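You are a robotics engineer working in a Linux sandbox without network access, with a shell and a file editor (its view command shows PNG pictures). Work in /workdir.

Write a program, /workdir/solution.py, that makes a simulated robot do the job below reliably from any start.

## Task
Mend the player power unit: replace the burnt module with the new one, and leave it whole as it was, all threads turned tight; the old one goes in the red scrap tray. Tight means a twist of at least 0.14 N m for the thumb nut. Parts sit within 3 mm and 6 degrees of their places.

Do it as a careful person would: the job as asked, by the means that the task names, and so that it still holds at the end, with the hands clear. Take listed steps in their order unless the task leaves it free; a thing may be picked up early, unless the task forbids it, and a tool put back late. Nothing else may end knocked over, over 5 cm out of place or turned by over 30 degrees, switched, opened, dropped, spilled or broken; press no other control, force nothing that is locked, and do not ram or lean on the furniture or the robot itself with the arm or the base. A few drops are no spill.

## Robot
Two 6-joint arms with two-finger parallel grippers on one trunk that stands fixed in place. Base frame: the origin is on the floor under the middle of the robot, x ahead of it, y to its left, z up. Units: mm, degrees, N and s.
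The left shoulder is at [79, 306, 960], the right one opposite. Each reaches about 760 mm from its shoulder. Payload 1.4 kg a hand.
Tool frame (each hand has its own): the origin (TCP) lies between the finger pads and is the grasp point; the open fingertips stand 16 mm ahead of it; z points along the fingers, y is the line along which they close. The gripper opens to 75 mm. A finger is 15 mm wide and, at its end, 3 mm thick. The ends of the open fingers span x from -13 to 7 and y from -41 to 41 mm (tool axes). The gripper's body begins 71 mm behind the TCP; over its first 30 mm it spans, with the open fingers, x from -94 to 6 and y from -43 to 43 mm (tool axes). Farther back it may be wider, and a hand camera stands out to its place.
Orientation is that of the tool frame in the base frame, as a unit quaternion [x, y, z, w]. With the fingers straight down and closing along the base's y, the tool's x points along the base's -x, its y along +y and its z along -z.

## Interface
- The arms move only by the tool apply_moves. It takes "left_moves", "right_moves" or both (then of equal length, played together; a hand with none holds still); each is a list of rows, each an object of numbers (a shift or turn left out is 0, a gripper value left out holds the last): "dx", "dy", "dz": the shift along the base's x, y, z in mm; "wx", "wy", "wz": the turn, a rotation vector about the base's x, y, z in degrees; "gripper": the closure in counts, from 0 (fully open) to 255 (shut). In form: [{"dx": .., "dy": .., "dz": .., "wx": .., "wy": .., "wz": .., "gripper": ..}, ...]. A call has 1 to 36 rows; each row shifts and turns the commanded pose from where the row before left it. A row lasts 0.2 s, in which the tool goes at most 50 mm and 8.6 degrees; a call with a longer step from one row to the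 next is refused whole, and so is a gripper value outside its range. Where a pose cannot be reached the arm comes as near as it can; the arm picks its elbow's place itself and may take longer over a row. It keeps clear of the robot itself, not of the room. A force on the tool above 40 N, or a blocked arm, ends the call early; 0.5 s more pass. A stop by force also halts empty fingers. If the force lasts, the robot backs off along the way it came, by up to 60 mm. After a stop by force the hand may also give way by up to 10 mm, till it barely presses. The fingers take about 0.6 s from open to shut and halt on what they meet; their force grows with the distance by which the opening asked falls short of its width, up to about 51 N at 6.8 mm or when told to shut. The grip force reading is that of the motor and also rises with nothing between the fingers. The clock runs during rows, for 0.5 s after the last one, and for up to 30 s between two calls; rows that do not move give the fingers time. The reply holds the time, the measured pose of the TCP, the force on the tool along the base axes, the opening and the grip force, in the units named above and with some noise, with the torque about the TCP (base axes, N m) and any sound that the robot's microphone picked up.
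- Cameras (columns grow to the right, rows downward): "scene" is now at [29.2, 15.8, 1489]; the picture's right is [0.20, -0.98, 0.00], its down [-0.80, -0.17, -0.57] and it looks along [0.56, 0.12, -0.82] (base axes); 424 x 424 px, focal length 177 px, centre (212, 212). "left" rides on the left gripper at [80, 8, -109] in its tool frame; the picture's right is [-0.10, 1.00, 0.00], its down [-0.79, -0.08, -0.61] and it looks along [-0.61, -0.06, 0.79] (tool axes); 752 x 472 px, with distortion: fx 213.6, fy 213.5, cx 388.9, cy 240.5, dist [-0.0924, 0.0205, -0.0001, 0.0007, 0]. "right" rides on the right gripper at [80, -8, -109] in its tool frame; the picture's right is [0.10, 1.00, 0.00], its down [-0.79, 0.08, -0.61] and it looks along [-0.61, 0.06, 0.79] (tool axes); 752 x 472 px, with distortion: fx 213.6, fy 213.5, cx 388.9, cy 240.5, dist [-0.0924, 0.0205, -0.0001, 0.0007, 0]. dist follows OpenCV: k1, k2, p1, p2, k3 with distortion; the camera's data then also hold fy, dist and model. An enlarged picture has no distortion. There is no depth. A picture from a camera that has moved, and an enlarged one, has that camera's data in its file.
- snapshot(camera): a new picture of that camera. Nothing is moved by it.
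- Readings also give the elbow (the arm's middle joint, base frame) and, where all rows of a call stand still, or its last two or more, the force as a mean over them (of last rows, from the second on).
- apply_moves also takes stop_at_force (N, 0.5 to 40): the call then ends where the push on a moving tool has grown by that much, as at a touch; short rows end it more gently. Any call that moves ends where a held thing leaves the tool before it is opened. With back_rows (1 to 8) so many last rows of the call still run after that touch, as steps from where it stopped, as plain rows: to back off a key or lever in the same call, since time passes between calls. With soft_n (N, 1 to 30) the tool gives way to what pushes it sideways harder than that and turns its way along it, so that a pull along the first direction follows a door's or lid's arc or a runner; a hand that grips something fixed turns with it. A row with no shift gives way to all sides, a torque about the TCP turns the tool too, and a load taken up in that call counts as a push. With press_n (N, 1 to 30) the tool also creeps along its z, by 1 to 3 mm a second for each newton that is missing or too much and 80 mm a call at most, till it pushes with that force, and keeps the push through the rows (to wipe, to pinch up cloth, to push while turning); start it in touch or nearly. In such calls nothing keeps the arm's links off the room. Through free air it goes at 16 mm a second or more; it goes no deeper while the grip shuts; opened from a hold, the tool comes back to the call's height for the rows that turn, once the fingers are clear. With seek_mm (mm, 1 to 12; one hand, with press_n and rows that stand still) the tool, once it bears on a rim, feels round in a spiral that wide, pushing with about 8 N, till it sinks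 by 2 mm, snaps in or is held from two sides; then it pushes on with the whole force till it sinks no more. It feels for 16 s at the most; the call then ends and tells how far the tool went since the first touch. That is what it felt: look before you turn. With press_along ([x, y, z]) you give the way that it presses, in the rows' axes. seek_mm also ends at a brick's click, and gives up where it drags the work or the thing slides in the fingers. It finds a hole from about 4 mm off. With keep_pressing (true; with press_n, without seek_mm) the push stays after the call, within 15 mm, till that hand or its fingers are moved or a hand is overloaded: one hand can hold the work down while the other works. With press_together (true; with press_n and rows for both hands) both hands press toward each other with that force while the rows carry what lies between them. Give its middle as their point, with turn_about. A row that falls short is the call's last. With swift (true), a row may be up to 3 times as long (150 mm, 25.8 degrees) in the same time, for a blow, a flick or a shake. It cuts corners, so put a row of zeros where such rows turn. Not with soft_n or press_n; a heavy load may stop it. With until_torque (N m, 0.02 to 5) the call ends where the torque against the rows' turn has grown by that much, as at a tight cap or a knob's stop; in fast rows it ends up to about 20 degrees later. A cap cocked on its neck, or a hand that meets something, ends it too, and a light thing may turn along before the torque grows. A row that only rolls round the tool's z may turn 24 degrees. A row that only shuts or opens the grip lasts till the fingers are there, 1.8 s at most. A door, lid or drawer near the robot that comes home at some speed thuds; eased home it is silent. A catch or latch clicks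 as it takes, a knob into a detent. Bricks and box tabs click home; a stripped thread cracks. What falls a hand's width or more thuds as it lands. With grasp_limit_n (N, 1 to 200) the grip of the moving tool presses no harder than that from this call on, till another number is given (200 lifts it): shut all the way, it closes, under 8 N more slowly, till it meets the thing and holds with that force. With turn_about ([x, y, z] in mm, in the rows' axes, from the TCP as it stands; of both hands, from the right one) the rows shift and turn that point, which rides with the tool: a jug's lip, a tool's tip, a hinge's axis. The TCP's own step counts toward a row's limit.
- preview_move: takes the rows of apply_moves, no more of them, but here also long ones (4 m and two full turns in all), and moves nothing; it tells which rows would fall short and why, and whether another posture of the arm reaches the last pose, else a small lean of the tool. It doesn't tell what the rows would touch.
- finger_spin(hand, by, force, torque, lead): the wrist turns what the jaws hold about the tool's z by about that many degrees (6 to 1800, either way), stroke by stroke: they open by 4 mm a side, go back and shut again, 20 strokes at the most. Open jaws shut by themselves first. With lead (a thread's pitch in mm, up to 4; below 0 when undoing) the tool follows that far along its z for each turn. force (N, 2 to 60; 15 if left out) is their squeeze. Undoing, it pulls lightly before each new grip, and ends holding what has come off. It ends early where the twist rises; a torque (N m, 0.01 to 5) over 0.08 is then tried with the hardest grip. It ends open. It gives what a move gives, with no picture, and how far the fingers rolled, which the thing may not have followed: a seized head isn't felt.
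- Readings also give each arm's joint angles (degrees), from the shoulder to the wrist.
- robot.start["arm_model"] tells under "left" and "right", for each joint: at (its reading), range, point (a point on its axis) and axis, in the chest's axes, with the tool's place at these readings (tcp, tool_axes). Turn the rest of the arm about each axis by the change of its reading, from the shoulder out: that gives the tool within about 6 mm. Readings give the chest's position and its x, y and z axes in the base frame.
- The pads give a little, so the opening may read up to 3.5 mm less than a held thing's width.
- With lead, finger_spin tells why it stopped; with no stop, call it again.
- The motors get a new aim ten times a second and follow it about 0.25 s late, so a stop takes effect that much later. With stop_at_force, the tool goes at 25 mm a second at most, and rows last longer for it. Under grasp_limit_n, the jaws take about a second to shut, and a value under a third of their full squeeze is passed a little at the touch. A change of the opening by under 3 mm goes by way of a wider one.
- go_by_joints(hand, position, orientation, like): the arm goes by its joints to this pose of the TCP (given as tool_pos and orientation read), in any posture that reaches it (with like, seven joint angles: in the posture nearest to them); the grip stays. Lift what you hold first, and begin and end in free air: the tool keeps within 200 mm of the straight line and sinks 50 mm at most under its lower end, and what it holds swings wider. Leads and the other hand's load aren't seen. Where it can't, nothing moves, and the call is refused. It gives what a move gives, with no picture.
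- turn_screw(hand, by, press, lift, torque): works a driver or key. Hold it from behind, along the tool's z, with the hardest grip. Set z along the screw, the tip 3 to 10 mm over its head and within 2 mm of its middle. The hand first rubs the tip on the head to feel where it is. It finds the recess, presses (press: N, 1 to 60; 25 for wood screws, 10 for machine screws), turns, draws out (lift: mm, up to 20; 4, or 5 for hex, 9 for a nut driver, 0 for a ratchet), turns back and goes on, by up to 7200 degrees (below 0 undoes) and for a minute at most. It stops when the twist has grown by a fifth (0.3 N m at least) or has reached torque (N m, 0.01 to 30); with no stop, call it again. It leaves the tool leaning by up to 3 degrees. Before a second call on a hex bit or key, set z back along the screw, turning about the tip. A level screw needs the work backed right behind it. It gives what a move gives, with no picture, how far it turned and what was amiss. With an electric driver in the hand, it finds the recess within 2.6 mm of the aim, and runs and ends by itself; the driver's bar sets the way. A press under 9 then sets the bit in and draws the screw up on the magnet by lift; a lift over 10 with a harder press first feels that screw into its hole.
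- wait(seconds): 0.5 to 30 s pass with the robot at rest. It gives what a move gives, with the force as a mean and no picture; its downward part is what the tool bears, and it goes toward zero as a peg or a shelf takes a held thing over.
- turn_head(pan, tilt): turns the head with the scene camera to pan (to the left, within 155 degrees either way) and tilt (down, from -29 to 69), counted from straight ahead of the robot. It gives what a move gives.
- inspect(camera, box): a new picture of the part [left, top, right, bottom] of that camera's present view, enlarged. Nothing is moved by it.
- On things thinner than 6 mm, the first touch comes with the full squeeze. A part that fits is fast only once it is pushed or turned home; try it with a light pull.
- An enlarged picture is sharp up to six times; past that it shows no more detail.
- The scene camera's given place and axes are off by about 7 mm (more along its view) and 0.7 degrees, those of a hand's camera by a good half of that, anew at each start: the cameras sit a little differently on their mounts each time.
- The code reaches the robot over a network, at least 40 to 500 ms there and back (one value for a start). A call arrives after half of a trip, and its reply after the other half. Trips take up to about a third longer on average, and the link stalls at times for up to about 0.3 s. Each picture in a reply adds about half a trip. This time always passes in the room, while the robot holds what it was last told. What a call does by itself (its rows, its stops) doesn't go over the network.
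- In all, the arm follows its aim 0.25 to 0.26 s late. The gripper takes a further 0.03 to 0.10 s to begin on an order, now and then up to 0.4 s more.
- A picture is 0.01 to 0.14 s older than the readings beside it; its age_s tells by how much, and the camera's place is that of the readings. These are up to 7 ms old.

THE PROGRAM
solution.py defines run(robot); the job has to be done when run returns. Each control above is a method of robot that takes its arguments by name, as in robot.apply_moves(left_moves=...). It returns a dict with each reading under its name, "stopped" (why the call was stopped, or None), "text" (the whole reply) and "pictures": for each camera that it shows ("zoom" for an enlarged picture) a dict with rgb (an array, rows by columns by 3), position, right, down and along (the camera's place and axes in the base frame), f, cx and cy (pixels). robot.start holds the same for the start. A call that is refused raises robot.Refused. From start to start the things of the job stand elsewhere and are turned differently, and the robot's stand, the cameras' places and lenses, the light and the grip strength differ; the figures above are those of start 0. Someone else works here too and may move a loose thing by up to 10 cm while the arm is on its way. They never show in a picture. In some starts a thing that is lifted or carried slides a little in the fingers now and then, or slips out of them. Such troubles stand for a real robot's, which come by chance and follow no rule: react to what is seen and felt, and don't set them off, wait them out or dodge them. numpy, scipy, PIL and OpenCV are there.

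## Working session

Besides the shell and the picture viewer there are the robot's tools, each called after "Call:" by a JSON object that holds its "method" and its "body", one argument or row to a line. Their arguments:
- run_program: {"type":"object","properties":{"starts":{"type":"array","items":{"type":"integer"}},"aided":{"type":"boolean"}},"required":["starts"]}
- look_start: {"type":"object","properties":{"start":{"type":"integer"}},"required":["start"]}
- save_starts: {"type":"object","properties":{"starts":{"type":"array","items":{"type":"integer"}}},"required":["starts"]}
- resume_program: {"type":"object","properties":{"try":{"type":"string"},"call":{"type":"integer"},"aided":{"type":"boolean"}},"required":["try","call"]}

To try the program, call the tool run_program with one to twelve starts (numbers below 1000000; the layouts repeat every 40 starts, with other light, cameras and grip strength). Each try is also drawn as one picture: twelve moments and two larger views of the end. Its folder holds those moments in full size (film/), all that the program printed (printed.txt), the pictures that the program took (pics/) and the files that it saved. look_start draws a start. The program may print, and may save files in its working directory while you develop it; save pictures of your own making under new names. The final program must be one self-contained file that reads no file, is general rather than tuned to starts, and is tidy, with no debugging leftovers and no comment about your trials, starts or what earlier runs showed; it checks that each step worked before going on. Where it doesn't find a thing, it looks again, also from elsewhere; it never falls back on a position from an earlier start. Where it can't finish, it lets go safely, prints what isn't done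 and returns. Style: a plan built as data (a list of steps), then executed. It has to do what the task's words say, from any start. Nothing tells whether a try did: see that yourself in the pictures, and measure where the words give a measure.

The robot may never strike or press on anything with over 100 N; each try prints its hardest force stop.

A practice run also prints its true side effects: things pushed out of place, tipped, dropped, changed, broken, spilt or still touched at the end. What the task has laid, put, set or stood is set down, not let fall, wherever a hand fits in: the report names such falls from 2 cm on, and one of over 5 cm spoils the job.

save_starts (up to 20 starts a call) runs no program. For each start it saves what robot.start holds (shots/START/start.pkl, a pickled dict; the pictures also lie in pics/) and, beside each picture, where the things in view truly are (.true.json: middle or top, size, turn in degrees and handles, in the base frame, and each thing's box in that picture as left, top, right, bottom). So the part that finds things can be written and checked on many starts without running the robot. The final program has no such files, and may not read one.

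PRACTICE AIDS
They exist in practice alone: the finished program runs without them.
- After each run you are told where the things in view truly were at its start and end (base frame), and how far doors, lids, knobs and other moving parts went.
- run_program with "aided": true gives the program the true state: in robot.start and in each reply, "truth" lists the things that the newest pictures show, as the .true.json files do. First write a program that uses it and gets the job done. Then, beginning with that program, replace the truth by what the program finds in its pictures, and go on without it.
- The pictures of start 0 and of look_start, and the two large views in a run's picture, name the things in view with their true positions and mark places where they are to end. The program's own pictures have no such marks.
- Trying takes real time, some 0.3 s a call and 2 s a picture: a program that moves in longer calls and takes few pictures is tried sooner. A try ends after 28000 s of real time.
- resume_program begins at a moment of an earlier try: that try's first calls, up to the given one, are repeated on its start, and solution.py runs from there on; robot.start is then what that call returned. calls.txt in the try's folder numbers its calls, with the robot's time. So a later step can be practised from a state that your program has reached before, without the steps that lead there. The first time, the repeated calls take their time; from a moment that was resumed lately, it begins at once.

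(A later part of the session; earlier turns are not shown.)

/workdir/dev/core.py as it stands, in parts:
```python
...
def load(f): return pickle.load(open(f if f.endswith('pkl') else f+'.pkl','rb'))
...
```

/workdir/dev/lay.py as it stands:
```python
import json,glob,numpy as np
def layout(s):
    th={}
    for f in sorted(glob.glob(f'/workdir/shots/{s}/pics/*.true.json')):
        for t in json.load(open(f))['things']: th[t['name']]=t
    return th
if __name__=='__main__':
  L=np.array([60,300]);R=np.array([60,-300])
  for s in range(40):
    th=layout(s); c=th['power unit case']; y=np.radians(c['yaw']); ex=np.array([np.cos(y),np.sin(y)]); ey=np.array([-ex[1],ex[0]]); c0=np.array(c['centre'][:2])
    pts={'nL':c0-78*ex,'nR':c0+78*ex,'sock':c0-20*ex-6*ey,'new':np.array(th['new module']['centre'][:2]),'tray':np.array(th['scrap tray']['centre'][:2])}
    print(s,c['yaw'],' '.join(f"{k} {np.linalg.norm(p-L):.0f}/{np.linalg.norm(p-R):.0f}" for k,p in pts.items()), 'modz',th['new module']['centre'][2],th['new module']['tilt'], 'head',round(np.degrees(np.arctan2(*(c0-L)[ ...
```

```bash
cd /workdir && cat src/60_bench.py; sed -n 1,194p src/30_things.py
```

```text
# ---------------------------------------------------------------- the things' places, and the looks that keep them true

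SEATED = (0.7, 0.7, 0.5, 1, 1, 1.5)     # how far a thing may be from its believed place: mm and degrees
LYING = (4, 4, 1.5, 2, 2, 6)
ROUGH = (8, 8, 4, 3, 3, 6)              # as another camera saw it, or not flat on the bench
FLAT = (8, 8, 1, 1, 1, 6)
HELD = (2, 0.5, 2, 2, 5, 2)
GOOD_FIT, CLEAR_FIT = 0.6, 0.76
FARTHEST = 760.0                        # nothing beyond this x can be reached
FREE_DEPTH = 240.0                      # of the strip along the bench's edge on which things may be put
CLUTTER = Solid.prism(rectangle(0, 800, -50, 50), 0, 70)

Sighting = namedtuple("Sighting", "worth pose middle camera")


def around(T, points, margin):
    """The points at a pose, each with a cube round it."""
    return (apply(T, points)[:, None] + margin * np.array(list(product((-1, 1), repeat=3)))).reshape(-1, 3)


class Workbench:
    """A thing is on the "unit", on the "bench" or in a hand ("left", "right"); its place is in that frame."""

    def __init__(self, link):
        self.link, self.world = link, World(link.readings)
        self.arms = {name: Arm(link, self.world, name) for name in ("left", "right")}
        self.things = make_things()
        self.top = Solid.prism(rectangle(100, 1400, -1000, 1200), -200, -1)
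        self.edge, self.leaflet, self.unit_found = 200.0, None, False

    def frame(self, thing):
        """The pose of what the thing is on, as a function of the filter's state."""
        if thing.on in self.arms:
            hand, joints = thing.on, self.arms[thing.on].joints()
            return lambda state=None: self.world.tool(hand, joints, state)
        return self.world.unit if thing.on == "unit" else self.world.bench

    def pose(self, thing):
        return self.frame(thing)() @ thing.place

    def put(self, thing, on, T=None):
        """Note what the thing is on now."""
        T = self.pose(thing) if T is None else T
        thing.on = on
        thing.place = inv(self.frame(thing)()) @ T

    def forget(self, thing):
        if thing.on:
            thing.last_known, thing.on = apply(self.pose(thing), thing.middle), None

    def off_seat(self, thing):
        """How far the thing is from its seat, along the unit's axes."""
        return (inv(self.world.unit()) @ self.pose(thing))[:3, 3] - thing.seat.place[:3, 3]

    def on_seat(self, thing, height):
        """Whether it is taken to lie level on its mate, less than this far up."""
        *aside, up = self.off_seat(thing)
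        return norm(aside) < 3 and -3 < up < height and tilt_of(self.pose(thing)) < 4

    def held_by(self, arm):
        return next((thing for thing in self.things.values() if thing.on == arm.name), None)

    def unit_parts(self):
        return [thing for thing in self.things.values() if thing.on == "unit"]

    def solids(self, *without):
        """All that stands on the bench or is held, as solids with their poses."""
        solids = [(solid, self.pose(thing)) for thing in self.things.values() for solid in thing.solids
                  if thing.on and thing not in without and (self.unit_found or thing.on != "unit")]
        if self.leaflet is not None:
            solids.append((leaflet_solid(), self.world.bench() @ self.leaflet))
        return solids

    def clutter(self):
        """Blocks for the back of the bench, which is taken to be full but for the room round the things of the job."""
        corners = np.concatenate([apply(self.pose(thing), thing.corners) for thing in self.things.values()
                                  if thing.on in ("bench", "unit")])
        return [(CLUTTER, self.world.bench() @ flat(
            np.max(corners[np.abs(corners[:, 1] - y) < 85, 0] + 45, initial=self.edge + FREE_DEPTH), y, 0))
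            for y in range(-400, 900, 100)]

    def blockers(self, *without):
        return self.solids(*without) + [(solid, arm.tool()) for arm in self.arms.values()
                                        for solid in finger_solids(round(arm.opening()))]

    def see_fingers(self, arm):
        """Learn how the hand's camera sits on the gripper."""
        view = arm.look(around(arm.tool(), [(4, -30, 0), (4, 30, 0)], 20))

        def tool(state):
            return self.world.tool(arm.name, self.world.joints_in(view), state)
        fit = self.world.search(view, fingers_shape(arm.opening()), tool, np.eye(4), np.zeros(6))
        if fit.score < GOOD_FIT:
            raise Setback(f"the {arm.name} fingers are not made out")
        self.world.learn(view, fit, tool, np.eye(4), np.zeros(6))

    def see_unit(self, arm):
        """Place the unit and the hand against each other, by the cover or else by the open case."""
        world, cover, case = self.world, self.things["cover"], self.things["case"]
        outer, slack = (cover, (0.5, 0.5, 0.2, 0.2, 0.2, 0.4)) if cover.on == "unit" else (case, np.zeros(6))
        shape, local = outer.shape, outer.seat.place
        for *doubt, joints in ((0.5, 0.5, 0.3, 0), (6, 6, 4, 0.7), (30, 30, 12, 1.5)):
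            world.loosen(World.UNIT, doubt)
            world.loosen(World.JOINTS[arm.name], joints)
            view = arm.look(around(world.unit() @ local, shape.edges[::9, 0], 2 * doubt[0]))
            fit = world.search(view, shape, world.unit, local, slack, self.blockers(outer, case))
            if merit(fit) > GOOD_FIT:
                world.learn(view, fit, world.unit, local, slack)
                return
        self.unit_found = False
        raise Setback("the power unit does not show where it stood")

    def see(self, arm, thing, slack=None, least=GOOD_FIT):
        """Whether the thing shows near its believed place, which is then put right."""
        place, frame = thing.place, self.frame(thing)
        plain = thing.on == "bench" and lowest(thing, place) < 3 and levelled(thing, place) is not None
        if plain:
            place = lying_at(thing, *apply(place, thing.middle)[:2], 0, levelled(thing, place)[:3, :3])
        if slack is None:
            on_bench = LYING if plain and thing.seen_by == arm.name else ROUGH
            slack = {"unit": SEATED, "bench": on_bench}.get(thing.on, HELD)
        view = arm.look(around(self.pose(thing), thing.corners, 6 + 2 * slack[0]))
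        places = [place] + ([] if thing.flip is None or thing.on == "unit" else [place @ thing.flip])
        fits = [self.world.search(view, thing.shape, frame, place, slack, self.blockers(thing)) for place in places]
        which = -1 if merit(fits[-1]) > merit(fits[0]) + (0.04 if thing.on in self.arms else 0.015) else 0
        if merit(fits[which]) < least:
            return False
        if plain or thing.on != "bench":
            trust = np.multiply(slack, 1 if merit(fits[which]) > CLEAR_FIT else 3)
            self.world.learn(view, fits[which], frame, places[which], trust)
        thing.place, thing.seen_by = inv(frame()) @ self.world.camera(view) @ fits[which].pose, arm.name
        return True

    def take_bearings(self, arm):
        """Put the hand's camera right by the big flat things that it has in view."""
        for thing in (self.things[name] for name in LANDMARKS if self.things[name].on):
            *across, depth = apply(inv(arm.tool() @ self.world.mounts[arm.name]) @ self.pose(thing), thing.middle)
            if depth < 350 and (np.abs(across) < np.multiply(depth, (1.3, 0.9))).all():
                self.see(arm, thing, FLAT, least=SURE)

    def met(self, eye, points, *without):
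        """For each line from the eye to a point, the share of its length at which it first meets a solid."""
        shares = [solid.crossing(apply(inv(P), eye), apply(inv(P), points), 0) for solid, P in self.solids(*without)]
        return np.min(shares + [np.full(len(points), np.inf)], 0)

    def supported(self, eye, thing, T):
        """The poses along the line of sight at which the thing lies on the bench, or on what stands in that line."""
        ray, on_bench = apply(T, thing.middle) - eye, self.world.bench()[2, 3] - lowest(thing, T)
        shares = self.met(eye, apply(T, thing.shape.edges[::7, 0]), thing)
        rises = np.maximum((shares - 1) * ray[2], on_bench) - on_bench
        rises = np.unique((np.r_[0, np.percentile(rises, (0, 70, 98), method="nearest")] / 2).round()) * 2
        return [shifted(T, *(ray * (on_bench + rise) / ray[2])) for rise in rises]

    def rested(self, eye, thing, T, within=None):
        """The nearest pose, as seen from there, in which the thing lies flat on something; T itself if it leans."""
        def doubt(rest):
            under = np.r_[apply(rest, thing.middle)[:2], self.world.bench()[2, 3]]
            ground = under[2] + 100 * max(0, 1 - self.met(under + 100 * UP, under[None], thing)[0])
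            return abs(rest[2, 3] - T[2, 3]) + min(8, abs(lowest(thing, rest) - ground))
        lying = levelled(thing, T, within)
        return T if lying is None else min(self.supported(eye, thing, lying), key=doubt)

    def pick_out(self, view, thing, rise=None, hints=()):
        """The places in this view at which the thing may lie, the likeliest first; rise is its height, where known."""
        camera, height = self.world.camera(view), self.world.bench()[2, 3]
        bench_map, eye = BenchMap(view, camera, height, max(1.5, thing.size.max() / 50)), camera[:3, 3]
        likeness = bench_map.likeness(thing.paint)
        blockers = [(solid, inv(camera) @ T) for solid, T in self.blockers(thing)]
        twins = [apply(self.pose(other), other.middle) - eye for other in self.things.values()
                 if other is not thing and other.on and (other.size == thing.size).all()]

        def rests(T):
            return self.supported(eye, thing, T) if rise is None else [T]

        def possible(T):
            middle = apply(T, thing.middle)
            return self.edge - 10 < middle[0] < FARTHEST and all(
                norm(np.cross(twin, middle - eye)) > 12 * norm(middle - eye) for twin in twins)

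        def worth(fit):
            """How well its edges and its paint show, less what speaks against the pose."""
            T = camera @ fit.pose
            count = len(thing.shape.visible(fit.pose))
            whole = min(1, fit.count / np.clip(0.85 * count, 55, 0.4 * count + 50))
            unpainted = max(0, 0.55 * fit.count / max(count, 1) - bench_map.match(likeness, thing.shape, T)[0])
            afloat = min(abs(rest[2, 3] - T[2, 3]) for rest in rests(T))
            against = 0.8 * unpainted + 0.004 * afloat + 0.05 * (levelled(thing, T) is None)
            return possible(T) * (fit.score + fit.even) / 2 * whole - against * 250 / max(fit.count, 250)
        guesses = [T for T in patches(bench_map, likeness, thing, rise or 0)[:30] if possible(T)]
        leaning = slanted(view, camera, bench_map, likeness, thing, guesses[:4], blockers) if rise is None else []
        guesses = [*hints, *leaning, *(rest for T in guesses for rest in rests(T))]
        fits = recognise(view, camera, thing, guesses[:45], blockers, worth)
        found = [(worth(fit), self.rested(eye, thing, camera @ fit.pose)) for fit in fits]
        return [Sighting(value, T, apply(T, thing.middle), view.camera) for value, T in found if value > FAINT]

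    def promise(self, thing, sighting):
        """A sighting's worth, less what speaks against its place: in the clutter at the back, or far from the last."""
        away = 0 if thing.last_known is None else norm(sighting.middle - thing.last_known)
        return sighting.worth - 0.002 * max(0, sighting.middle[0] - self.edge - 270) - 0.0002 * away

    def believe(self, thing, sighting):
        self.put(thing, "bench", sighting.pose)
        thing.seen_by = sighting.camera

    def scene_views(self):
        """Pictures of the head camera: closer ones of the bench's left and right, then one of all of it."""
        plain = View(self.link.call("snapshot", camera="scene")["pictures"]["scene"], "scene")
        to_camera = inv(plain.given) @ self.world.bench()
        return [self.link.zoom("scene", plain.project(apply(to_camera, np.c_[rectangle(280, 720, *span), np.zeros(4)])))
                for span in ((-20, 520), (-380, 160), (-480, 720))]

    def find_unit(self, views):
        """Whether the head camera's pictures place the unit: by the cover, or roughly by the open case."""
        world, closed = self.world, self.things["cover"].on == "unit"
        outer = self.things["cover" if closed else "case"]
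        for view in views:
            for sighting in self.pick_out(view, outer, outer.seat.place[2, 3]):
                if sighting.worth > (SURE if closed else FAINT):
                    world.state[World.UNIT] = *sighting.pose[:2, 3], yaw_of(sighting.pose) % 180 - 180
                    world.loosen(World.UNIT, (10, 10, 4))
                    if closed:
                        fit = world.search(view, outer.shape, world.unit, outer.seat.place, SEATED)
                        world.learn(view, fit, world.unit, outer.seat.place, SEATED)
                    return True
        return False

    def find_fixtures(self, view):
        """The bench's edge and the leaflet."""
        x, y, z = self.world.unit()[:3, 3]
        bench_map = BenchMap(view, self.world.camera(view), z)
        self.edge = bench_map.front_edge(x - 40, y - 100, y + 250)
        corner = bench_map.paper_corner(self.edge, y - 120)
        self.leaflet = None if corner is None else flat(*corner, 0)

    def note(self, thing, views):
        """Take a loose thing to lie where one of these pictures clearly shows it."""
        for view in views:
            best = max(self.pick_out(view, thing), key=lambda sighting: self.promise(thing, sighting), default=None)
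            if best and self.promise(thing, best) > LIKELY:
                self.believe(thing, best)
                return


# ---------------------------------------------------------------- the things of the job
# Each thing's frame lies under its middle, x along its length; the cover's is that of the unit.

BENCH_HEIGHT = 750.0
NUTS = ("left nut", "right nut")
INNER_PARTS = ("clamp", "heat sink", "burnt module", "new module")
LANDMARKS = ("tray", "pad")
STUDS = (-78.0, 78.0)
SOCKET = (-20.0, -6.0)
TRANSFORMER = (29.0, 8.0, 28.4)
TRAY_FLOOR = 4.0
NUT_DISC = (0.0, 0.0, 9.0)
FACES = (np.eye(3), rot(x=90), rot(x=-90), rot(x=180))  # upright, on either long side, upside down
PINCH = flat(0, 0, -11)                 # from the middle of the fingertips' pads to the TCP


def fingers_shape(opening):
    """The outline of both fingertips as the hand's camera sees it, in the tool's frame."""
    shape, facing = Shape(1.5), np.array([0.6, 0, -0.8])
    outline = np.array([(-24.1, 0, -8), (-4.9, 0, 15.4), (6.3, 0, 16),
                        (7, 2.5, 16), (6.6, 7.8, -10.8), (7.3, 11.8, -22)])
    for side in (1, -1):
        corners = (outline + (0, opening / 2, 0)) * (1, side, 1)
        for a, b, step in zip(corners, corners[1:], (1.5, 1.5, 0.5, 1.5, 1.5)):
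            shape.edge(a, b, (0, side, -1), ANY, (facing, facing), step)
    return shape


@lru_cache
def finger_solids(opening):
    tip = [(-5, 0, 16), (7, 0, 16), (-5, 3, 16), (7, 3, 16)]
    knee = [(-27, 0, -11), (7, 0, -11), (-27, 8, -11), (7, 8, -11)]
    root = [(-85, 0, -71), (7, 0, -71), (-85, 30, -71), (7, 30, -71)]
    return [Solid((np.array(corners) + (0, opening / 2, 0)) * (1, side, 1))
            for side in (1, -1) for corners in (tip + knee, knee + root)]


@lru_cache
def hand_points(opening):
    """Points on the gripper and its camera, each with the room that it needs."""
    points = []
    for z in (16, 9, 2, -5, -12, -21, -30, -40, -50):
        front, thickness, room = (np.interp(-z, (-16, 11, 50), v) for v in ((-5, -27, -65), (3, 8, 22), (1, 2, 6)))
        points += [(x, side * (opening / 2 + y), z, room) for x in np.linspace(front, 7, 2 + int(-front / 11))
                   for y in (0, thickness) for side in (1, -1)]
    points += [(x, y, z, 5) for x in (-94, -69, -44, -19, 6) for y in (-43, 0, 43) for z in (-71, -101)]
    points += [(x, y, z, 5) for x, z in ((97, -96), (110, -114), (63, -122), (30, -135)) for y in (-29, 0, 29)]
    return np.array(points + [(-44, 0, -125, 45)], float)


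def cover_shape(slots=range(-60, 61, 8)):
    shape = Shape(period=8, tolerance=0.6, big=True).patch(rectangle(-88, 88, -49, 49), 36, LIGHT)
    for side in (1, -1):
        for x in slots:
            shape.patch(rectangle(x - 1.5, x + 1.5, 30 * side - 11, 30 * side + 11), 36, -LIGHT, step=7)
        shape.patch(side * np.array([(-56, -9.2), (-34, -9.2), (-45, 9.5)]), 36, -LIGHT, step=1.5)
    return shape.prism(rectangle(-22, 22, -6, 6), 36, 54).prism(rectangle(-88, 88, -49, 49), 0, 35.9)


def nut_shape():
    shape = Shape(1.2).prism(circle(0, 0, 10.8), 4, 14, ORANGE, 0.4).patch(circle(0, 0, 3.1, 12), 14, ANY, 1.5)
    shape.prism(circle(0, 0, 6, 16), 0, 4, ORANGE)
    return shape.patch(circle(0, 0, 3.75, 16), 0, ANY, 1.5, -UP).patch(circle(0, 0, 5.8, 24), 0, ANY, 1.5, -UP)


def clamp_shape():
    shape = Shape(1.5).prism(stadium(26.4, 5.55), 8.5, 12, CREAM).prism(octagon(13.3, 5.55, 0.8), 11, 17.8, CREAM, 0.6)
    for side in (1, -1):
        shape.prism(circle(26.3 * side, 0, 5.65, 12), 0, 8.5, CREAM)
    return shape


def sink_shape():
    shape = Shape(1.5, grain=2, period=4.41).prism(rectangle(-18.5, 18.5, -12.6, 12.6), 0, 5.8, ANY)
    for x in np.arange(-4, 5) * 4.41:
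        fin = rectangle(x - 0.98, x + 0.98, -12.55, 12.55)
        shape.prism(fin, 5.8, 12.65).patch(fin, 12.7, LIGHT, step=3).bar(x, 0.98, 12.6, 7, 12.5)
    return shape


def module_shape(colour):
    shape = Shape(1.5).prism(octagon(16, 10, 0.8), 4, 14, colour, 0.6)
    shape.patch(rectangle(-14.7, -9.7, -9.5, 9.5), 14, LIGHT)
    for x in np.arange(-5.5, 6) * 2.54:
        shape.bar(x, 0.4, 7.6, 0, 3)
    return shape


def tray_shape():
    shape = Shape(tolerance=1.2).prism(rectangle(-44, 44, -39, 39), 0, TRAY_FLOOR)
    shape.edges = Shape(3).prism(octagon(50, 45, 4.5), 0, 20, RED, 1.5).edges
    for side in (1, -1):
        shape.prism(side * rectangle(43, 49, -41, 41), 1, 19.4).prism(side * rectangle(-46, 46, 38, 44), 1, 19.4)
    return shape


def pad_shape():
    return Shape(tolerance=0.6).prism(rectangle(-28, 28, -22, 22), 0, 9, RED + LIGHT)


def leaflet_solid():
    """The leaflet on its stand and the space behind it, from the near left corner of its foot."""
    return Solid([(x, y, z) for y in (-425, 5) for x, z in ((-8, 0), (320, 0), (185, 270), (320, 270))])


def case_shape():
    board = 10.1
    shape = Shape(tolerance=0.6, big=True).patch(rectangle(-67.8, 67.8, -36.7, 36.7), board, ORANGE)
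    shape.patch(rectangle(-37.4, -30, -27.4, -19.1), board, -ORANGE, step=1.5)
    shape.patch(rectangle(22.3, 40, -4.1, 19.8), 28.4, GREEN)
    for *sides, top in ((19.4, 43.5, -8.2, 24.4, 28.35), (44.3, 63.2, -33.3, -28.3, 16.7),
                        (-66.3, -55.4, -33.2, -21.2, 20)):
        shape.prism(rectangle(*sides), board, top)
    for x, y, top, radius in ((10.1, 29.3, 20.9, 4.15), (54.3, 24.2, 25.1, 5.1), (56.4, 10.1, 26, 5.6),
                              (54.3, -4, 22.2, 4.8), (24.15, -24.1, 21, 3.4)):
        shape.prism(circle(x, y, radius, 12), board, top - 0.6).patch(circle(x, y, 0.74 * radius, 10), top, LIGHT)
    for outline, top in ((rectangle(-66, -59, 3, 18), 21.6), (circle(-63, -8, 4.5, 8), 17.6),
                         (rectangle(-58, 2, 23, 35), 21.6)):
        shape.prism(outline, board, top)
    for side in (1, -1):
        shape.prism(circle(78 * side, 0, 5, 6), 5, 50.5, ORANGE).prism(circle(78 * side, 0, 2.5, 8), 50.5, 61)
        shape.prism(circle(SOCKET[0] + 26 * side, SOCKET[1], 4.7, 8), board, 38)
        shape.prism(rectangle(-88, 88, 45.4 * side - 0.9, 45.4 * side + 0.9), 3, 11.1)
        shape.edge((-88, 46.3 * side, 11.1), (88, 46.3 * side, 11.1), (0, -side, -1), ANY, ((0, side, 0), UP), 4)
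        shape.edge((88 * side, -44, 3), (88 * side, 44, 3), (-side, 0, 0), ANY, step=4)
    return shape.prism(rectangle(-88, 88, -44, 44), 0, 2.9).prism(rectangle(-67, 67, -36, 36), 2.9, board - 0.3)


Paint = namedtuple("Paint", "red blue light")            # ranges of log(R / G), of log(B / G) and of the brightness
Grip = namedtuple("Grip", "depth yaw lean width")        # the pinch's depth under the top, and the hand's turn
Seat = namedtuple("Seat", "place rest inside entry lift snaps")
# Heights over the seat: it lies loose at rest, is surely in below inside, meets its mate at entry and is free at lift.


class Thing:
    """A loose thing: how it looks, how it is held, where it belongs and where it is believed to be."""

    def __init__(self, name, shape, size, paint, turns, grip=None, seat=None,
                 weight=0.0, flip=None, sketch=None, spans=None):
        self.name, self.shape, self.size = name, shape, np.array(size, float)
        self.paint, self.grip, self.seat, self.weight = paint, grip, seat, weight
        self.spans = spans or size[:2]      # across the part by which it is taken, along x and y
        self.turns = turns                  # yaws that make no difference to it
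        self.flip = flip                    # a half turn that does, but leaves its outline as it is
        self.sketch = sketch                # its shape without the fine pattern, to be fitted from far off
        self.round, self.tumbles = len(turns) > 2, bool(grip) and max(size) < 80
        self.faces = FACES if self.tumbles else FACES[:1]
        self.slant = 4 if sketch else 12    # seen to lean by less, it is taken to lie flat
        self.corners = np.array(list(product((-0.5, 0.5), (-0.5, 0.5), (0, 1)))) * size
        self.middle = self.corners.mean(0)
        self.solids = shape.solids if max(size) > 80 else [Solid(self.corners)]
        steps = [np.linspace(-0.5, 0.5, int(length // 20) + 2) for length in size[:2]]
        self.outline = np.array(list(product(*steps, (0, 1)))) * size
        self.on, self.place = ("unit", seat.place) if seat else (None, None)
        self.seen_by = None                 # the camera that gave its place
        self.last_known = None              # where it was when it was lost
        self.sides = deque((0, 60, -60))    # from which to look for it
        self.width = None                   # across the fingers that hold it

    def grip_pose(self, turn=0, lean=None):
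        """The tool's pose in the thing's frame for the usual grip."""
        depth, yaw, usual_lean, _ = self.grip
        return downward(0, 0, self.size[2] - depth, yaw + turn, usual_lean if lean is None else lean) @ PINCH


def make_things():
    half, round_about = (0, 180), range(0, 360, 30)
    module = (32, 20, 14)
    module_grip, module_seat = Grip(1.2, 0, 15, 20), Seat(flat(*SOCKET, 14.1), 1.5, 3, 4, 30, True)
    brass, steel = Paint((0, 0.27), (-1.2, -0.3), (30, 300)), Paint((-0.05, 0.05), (-0.07, 0.08), (115, 300))
    things = [Thing(name, nut_shape(), (21.6, 21.6, 14), brass, round_about, Grip(5, 0, 0, 21.5),
                    Seat(flat(x, 0, 52), 5, 6.4, 9, 17, False), flip=turned(np.eye(4), rot(x=180), NUT_DISC))
              for name, x in zip(NUTS, STUDS)]
    things += [
        Thing("case", case_shape(), (176, 93, 61), Paint((0.15, 0.45), (-1.5, -0.5), (90, 300)), (0,),
              seat=Seat(np.eye(4), 0, 0, 0, 0, False)),
        Thing("cover", cover_shape(), (176, 98, 54), steel, half,
              Grip(8, 90, 15, 44), Seat(flat(0, 0, 16), 0, 4, 10.5, 52, False), weight=2.2,
              sketch=cover_shape(()), spans=(44, 12)),
        Thing("clamp", clamp_shape(), (64, 11.2, 18), Paint((-0.03, 0.06), (-0.15, -0.03), (150, 300)), half,
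              Grip(0.5, 0, 15, 11.1), Seat(flat(*SOCKET, 30), 2.5, 5, 8, 20, True)),
        Thing("heat sink", sink_shape(), (37, 25.2, 13), steel, half,
              Grip(3, 0, 15, 25), Seat(flat(*SOCKET, 25), 0, 1.7, 3, 22, False)),
        Thing("burnt module", module_shape(ANY), module, Paint((0.11, 0.27), (-0.25, -0.04), (40, 170)), (0,),
              module_grip, module_seat),
        Thing("new module", module_shape(BLUE), module, Paint((-0.7, -0.17), (0.15, 0.6), (40, 300)), (0,),
              module_grip, module_seat, flip=flat(0, 0, 0, 180)),
        Thing("tray", tray_shape(), (100, 90, 20), Paint((0.45, 1.3), (-0.25, 0.05), (40, 300)), half),
        Thing("pad", pad_shape(), (56, 44, 9), Paint((0.12, 0.35), (-0.03, 0.1), (130, 300)), half)]
    things = {thing.name: thing for thing in things}
    things["new module"].on = None
    return things
```

```bash
cd /workdir && cat dev/plan40.py; cat stub.sh build.sh; ls runs | tail -25; nproc
```

```text
"""offline check of the planner on the true layouts"""
from core import *
from lay import layout
import sys
class Fake:
    Refused=Exception
    def __init__(s,st): s.start=st
def setup(s):
    st=load(f'/workdir/shots/{s}/start.pkl'); job=Job(Fake(st)); b=job.bench; tr=layout(s); c=tr['power unit case']
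    job.world.state[World.UNIT]=*c['centre'][:2],c['yaw']; b.unit_found=True
    p=np.array(tr['parts pad']['centre'][:2] if 'parts pad' in tr else (665,-55)); p0=np.array([round((p[0]-15)/50)*50+15,round((p[1]+5)/50)*50-5])
    b.edge=p0[0]-225; b.leaflet=flat(p0[0]-183,p0[1]-108,0)
    for n,k in (('tray','scrap tray'),('pad','parts pad'),('new module','new module')):
        if k in tr:
            t=tr[k]; th=job.things[n]; R=rot(z=t["yaw"]+float(os.environ.get("YAW",0))*(n=="new module"))@rot(x=float(os.environ.get("ROLL",t["tilt"])) if n=="new module" and "ROLL" in os.environ else t["tilt"] if t['tilt']>45 else 0,y=t['tilt'] if t['tilt']<45 else 0); b.put(th,'bench',pose(np.array(t['centre'])-R@th.middle,R))
    for a in (job.left,job.right): place(a,REST[a.name])
    return job
def place(a,T):
    r=a.link.readings=dict(a.link.readings); r[a.name+'_tool_pos']=T[:3,3]; r[a.name+'_orientation']=Rotation.from_matrix(T[:3,:3]).as_quat()
def setunit(job,T): job.world.state[World.UNIT]=*T[:2,3],yaw_of(T)
if __name__=='__main__':
  for s in map(int,sys.argv[1:] or range(40)):
    job=setup(s); P=job.planner; L=job.left; t0=time.time(); U0=job.world.unit(); out=[]
    try:
        way=P.working_place(); U=way[-1]; setunit(job,U);  x,y=U[:2,3]
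        near = {k:(x+v[0],y+v[1]) for k,v in ASIDE.items()}
        for n in NUTS+('cover','clamp','heat sink'):
            t=job.things[n]; t.on='left'; t.place=inv(t.grip_pose(lean=25 if n in('clamp','heat sink') else None)); t.width=t.grip.width
            tool=P.parking(L,t,L,near.get(n,(x+25,y+150)))
            if tool is None: out.append('NONE'); t.on=None; continue
            job.bench.put(t,'bench',tool@t.place); pass
        t=job.things['burnt module']; t.on='left'; t.place=inv(t.grip_pose(lean=25)); t.width=20; tool=P.tray_spot(L,t)
        def vp(th):
            b=job.bench; T=b.pose(th); top=np.r_[apply(T,th.middle)[:2],apply(T,th.corners)[:,2].max()]; on=th.on; th.on=None; r=[]
            for a in (L,job.right):
                V=P.viewpoint(a,top,th.size.max()/2); r.append('-' if V is None else '%d/%d/%d/%d'%(norm(V[:2,3]-top[:2]),V[2,3]-top[2],lean_of(V),wrap(hand_yaw(V)-a.heading(top))))
            th.on=on; return r
        if os.environ.get('VP'): out=[vp(job.things['tray'])]
        out.append('tray '+('NONE' if tool is None else '%.0f'%lean_of(tool))); t.on=None
        m=job.things['new module']; m.seen_by='left'
        if os.environ.get('VP'): out.append(vp(m)); raise Setback('')
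        job.stand_back=lambda a:place(a,REST[a.name])
        def pick(th,g):
            T=job.bench.pose(th)@g.grip; out.append('| %s pick w%d l%.0f y%.0f side%.0f sk%.0f z%.0f'%(g.arm.name[0],g.width,lean_of(T),wrap(hand_yaw(T)-g.arm.heading(T[:3,3])),np.degrees(np.arcsin(T[2,1])),apart(g.grip,inv(g.held))[1],(T@inv(PINCH))[2,3]-750)); P.route(g.arm,shifted(T,dz=32),g.width+14); place(g.arm,shifted(T,dz=16)); th.on,th.place,th.width=g.arm.name,g.held,g.width
        def lay(a,th,tool):
            if tool is None: raise Setback('no spot')
            P.route(a,shifted(tool,dz=18),th.width); T=tool@th.place; ax=np.abs(T[2,:3]).argmax(); v=T[:3,ax]*np.sign(T[2,ax]); c=np.cross(v,UP)
            T=turned(T,rot(*(np.degrees(np.arcsin(norm(c)))*c/(norm(c)+1e-9))),apply(T,th.middle)); T=shifted(T,dz=750-lowest(th,T))
            job.bench.put(th,'bench',T); place(a,shifted(tool,dz=36)); out.append('put %s l%.0f'%(T[:2,3].round(0).astype(int),lean_of(tool)))
        job.pick,job.lay_down=pick,lay; job.in_hand=lambda a,t:True; job.fetch(m,L)
    except Setback as e: out.append(str(e))
    print(s,int(job.bench.edge),*out,'%.1fs'%(time.time()-t0))
#!/bin/sh
# dev stub; $1 = state pkl to resume from
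cd /workdir; R=None; [ -n "$1" ] && R="'/workdir/$1'"
cat > solution.py <<F
import sys; sys.path.insert(0,'/workdir/dev')
from harness import *
def run(robot): Dev(robot,$R).go(upto=${2:-99},tries=2)
F
#!/bin/sh
# final program from the sources
cd /workdir; cat src/[0-9]*.py > solution.py; python3 -c "import ast;ast.parse(open('solution.py').read())" && wc solution.py
048_start57
048_start58
048_start59
048_start61
048_start63
051_start2022
051_start2024
051_start2026
051_start2027
051_start2028
051_start2030
051_start2031
051_start2035
051_start2037
051_start2039
052_start120
052_start163
052_start206
052_start249
052_start292
052_start335
052_start378
052_start421
052_start464
052_start513
2
```

```bash
cd /workdir && cat dev/core.py dev/lay.py; python3 -c "
import pickle;d=pickle.load(open('dev/leaflets.pkl','rb'));print(type(d));
for k in list(d)[:3]: print(k, d[k] if isinstance(d,dict) else '')"; grep -n "def paper_corner" -A22 src/35_search.py; cat runs/052_start206/printed.txt; ls runs/052_start206
```

```text
"""loads the program's sources, plus dev helpers"""
import glob,pickle,os,json,time
for _f in sorted(glob.glob('/workdir/src/[0-9]*.py')): exec(compile(open(_f).read(),_f,'exec'))
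np.set_printoptions(suppress=True,precision=2,linewidth=170)
def load(f): return pickle.load(open(f if f.endswith('pkl') else f+'.pkl','rb'))
def keep(view,name,world=None,**more):
    cv2.imwrite(name+'.png',view.rgb[...,::-1])
    pic=dict(rgb=view.rgb,f=view.focal,cx=view.centre[0]+.5,cy=view.centre[1]+.5,position=view.given[:3,3],right=view.given[:3,0],down=view.given[:3,1],along=view.given[:3,2])
    pickle.dump(dict(pic=pic,camera=view.camera,C=None if world is None else world.camera(view),U=None if world is None else world.unit(),state=None if world is None else world.state,**more),open(name+'.pkl','wb'))
def box_points(T,x0,x1,y0,y1,z0,z1): return apply(T,[(x,y,z) for x in(x0,x1) for y in(y0,y1) for z in(z0,z1)])
def draw(view,items,f=None,sc=1.5):
    im=cv2.resize(view.rgb[...,::-1].copy(),None,fx=sc,fy=sc,interpolation=cv2.INTER_CUBIC)
    for shape,T,*bl in items:
        e=shape.visible(T,*bl)
        for u in view.project(apply(T,e[:,0])):
            if np.abs(u).max()<5000: cv2.circle(im,tuple(int(x) for x in (u+.5)*sc),1,(0,255,0),-1)
    if view.camera!='scene': im=np.ascontiguousarray(im[::-1,::-1])
    if f: cv2.imwrite(f,im)
    return im
def sheet(ims,cols,f='/workdir/v.png',sc=1):
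    h=max(i.shape[0] for i in ims); w=max(i.shape[1] for i in ims); rows=-(-len(ims)//cols); M=np.zeros((rows*h,cols*w,3),np.uint8)
    for k,i in enumerate(ims): M[k//cols*h:k//cols*h+i.shape[0],k%cols*w:k%cols*w+i.shape[1]]=i
    cv2.imwrite(f,cv2.resize(M,None,fx=sc,fy=sc,interpolation=cv2.INTER_AREA))
def rectify(view,T,z,x0,x1,y0,y1,s,grid=10):
    X,Y=np.meshgrid(np.arange(x0,x1,1/s),np.arange(y1,y0,-1/s))
    uv=view.project(apply(T,np.stack([X,Y,X*0+z],-1))).astype(np.float32)
    im=cv2.remap(view.rgb[...,::-1].copy(),uv[...,0],uv[...,1],cv2.INTER_CUBIC)
    if grid:
        for x in range(int(np.ceil(x0/grid))*grid,int(x1),grid):
            u=int(round((x-x0)*s)); im[::4,u]=(0,255,0); cv2.putText(im,str(x),(u+1,12),0,.4,(0,255,255))
        for y in range(int(np.ceil(y0/grid))*grid+grid,int(y1),grid):
            v=int(round((y1-y)*s)); im[v,::4]=(0,255,0); cv2.putText(im,str(y),(1,v-2),0,.4,(0,255,255))
    return im
def brief(arm,tag=''):
    r=arm.link.readings; h=arm.name; T=inv(arm.world.unit())@arm.tool()
    extra=[l for l in r['text'].split('\n') if not l.startswith(('t:','left_','right_','chest','head pan','left joints','right joints','stops so','stopped in'))]
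    print(tag,'t',r['t'],h[0],'U',T[:3,3],rotvec(T[:3,:3]@np.diag([-1,1,-1])).round(1),'F',r[h+'_contact_force'],'M',r[h+'_ft_torque'],'op',r[h+'_opening'],r[h+'_gripper_force'],(r['stopped'] or '')[:70],extra or '')
def tell(truth,*names):
    for t in truth or []:
        if any(n in t['name'] for n in names): print('   ',t['name'],t.get('centre'),t.get('yaw'),t.get('tilt'),t.get('foot_top_z'),{k:v for k,v in t.items() if k not in('name','centre','size','yaw','tilt','foot_top_z','box')} or '')
class Spy:
    """keeps the newest truth"""
    def __init__(s,robot): s._r=robot; s.start=robot.start; s.Refused=robot.Refused; s.truth=robot.start.get('truth'); s.calls=0
    def __getattr__(s,n):
        f=getattr(s._r,n)
        def g(**k):
            r=f(**k); s.calls+=1
            if r.get('truth'): s.truth=r['truth']
            return r
        return g
import json,glob,numpy as np
def layout(s):
    th={}
    for f in sorted(glob.glob(f'/workdir/shots/{s}/pics/*.true.json')):
        for t in json.load(open(f))['things']: th[t['name']]=t
    return th
if __name__=='__main__':
  L=np.array([60,300]);R=np.array([60,-300])
  for s in range(40):
    th=layout(s); c=th['power unit case']; y=np.radians(c['yaw']); ex=np.array([np.cos(y),np.sin(y)]); ey=np.array([-ex[1],ex[0]]); c0=np.array(c['centre'][:2])
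    pts={'nL':c0-78*ex,'nR':c0+78*ex,'sock':c0-20*ex-6*ey,'new':np.array(th['new module']['centre'][:2]),'tray':np.array(th['scrap tray']['centre'][:2])}
    print(s,c['yaw'],' '.join(f"{k} {np.linalg.norm(p-L):.0f}/{np.linalg.norm(p-R):.0f}" for k,p in pts.items()), 'modz',th['new module']['centre'][2],th['new module']['tilt'], 'head',round(np.degrees(np.arctan2(*(c0-L)[::-1]))))
<class 'dict'>
3 {'name': 'power unit leaflet', 'centre': [520.0, -417.0, 883.0], 'size': [420.0, 193.0, 265.0], 'yaw': -89.0, 'tilt': 0, 'foot_top_z': [750.0, 1015.0], 'box': [-237, 211, 238, 471]}
19 {'name': 'power unit leaflet', 'centre': [539.0, -375.0, 883.0], 'size': [420.0, 193.0, 265.0], 'yaw': -90.0, 'tilt': 0, 'foot_top_z': [750.0, 1015.0], 'box': [22, 238, 249, 394]}
31 {'name': 'power unit leaflet', 'centre': [360.0, -460.0, 883.0], 'size': [420.0, 193.0, 265.0], 'yaw': -88.0, 'tilt': 0, 'foot_top_z': [750.0, 1015.0], 'box': [-339, 153, 230, 469]}
71:    def paper_corner(self, edge, right_of):
72-        """The near left corner of a big pale thing that stands behind the edge, if there is one."""
73-        points, level = self.points, self.picture.min(2)
74-        strip = self.shown & (points[..., 0] > edge) & (points[..., 0] < edge + 200)
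75-        pale = strip & (points[..., 1] < right_of) & (level > 1.5 * np.percentile(level[strip], 25))
76-        pale &= level > 0.75 * self.picture.max(2)
77-        labels, _ = ndimage.label(ndimage.binary_opening(pale, np.ones((9, 9))))
78-        areas = np.bincount(labels.ravel(), minlength=2)[1:] * self.pixel ** 2
79-        if areas.max() < 6000:
80-            return None
81-        x, y, _ = points[labels == areas.argmax() + 1].T
82-        return np.percentile(x, 0.5), np.percentile(y, 99.5)
83-
84-
85-def resting_turns(thing):
86-    """For each face on which it can lie, the turns that a search starts from."""
87-    yaws = np.linspace(0, 180, int(norm(thing.size[:2]) * np.pi / 9), endpoint=False)
88-    return [[rot(z=yaw) @ face for yaw in (yaws[:1] if thing.round and abs(face[2, 2]) > 0.5 else yaws)]
89-            for face in thing.faces]
90-
91-
92-def lowest(thing, T):
93-    return apply(T, thing.corners)[:, 2].min()
fit new module: the new module lies where neither hand can get at it
fit new module: the new module lies where neither hand can get at it
fit new module: the new module lies where neither hand can get at it
fit new module: the new module lies where neither hand can get at it
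fit new module: the new module has moved in the fingers
The power unit is mended.
calls.txt
film.png
printed.txt
solution.py
```

Call:
{"method": "look_start", "body": {
  "start": 206
}}

```text
t: 0.0
left_tool_pos: [355.1, 224.9, 975.2]
left_orientation: [0.0, 1.0, -0.003, 0.0]
left_contact_force: [0.8, 0.8, -1.0]
left_ft_torque: [0.02, 0.02, -0.02]
left_opening: 75.0
left_gripper_force: 0.1
left_joint angles: [12.4, 16.5, 0.0, 86.8, 76.7, 89.7, 12.3]
left_elbow: [155.7, 281.4, 1211.8]
right_tool_pos: [315.9, -105.0, 974.8]
right_orientation: [-0.002, 1.0, 0.004, -0.001]
right_contact_force: [-0.1, -0.5, 0.7]
right_ft_torque: [-0.03, 0.03, 0.0]
right_opening: 75.1
right_gripper_force: 0.1
right_joint angles: [32.9, 18.8, 0.0, 83.8, 77.3, 89.6, 32.7]
right_elbow: [145.8, -242.5, 1209.8]
chest position: [-0.1, -0.2, 959.9]
chest axes: [[1.0, 0.0, 0.0], [0.0, 1.0, 0.0], [0.0, 0.0, 1.0]]
head pan, tilt: [7.2, 57.3]
pictures: runs/053_start206/pics/000_scene.png, runs/053_start206/pics/000_right.png, runs/053_start206/pics/000_left.png
```

```bash
cd /workdir && python3 -c "
import cv2,numpy as np
a=cv2.imread('runs/053_start206/pics/000_scene.png');b=cv2.imread('runs/053_start206/pics/000_right.png')
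print(a.shape,b.shape)
a=cv2.resize(a,(900,900),interpolation=cv2.INTER_CUBIC); b=cv2.resize(b,None,fx=900/b.shape[0],fy=900/b.shape[0],interpolation=cv2.INTER_CUBIC)
cv2.imwrite('v.png',np.hstack([a,b]))"
```

```text
(424, 424, 3) (472, 752, 3)
```

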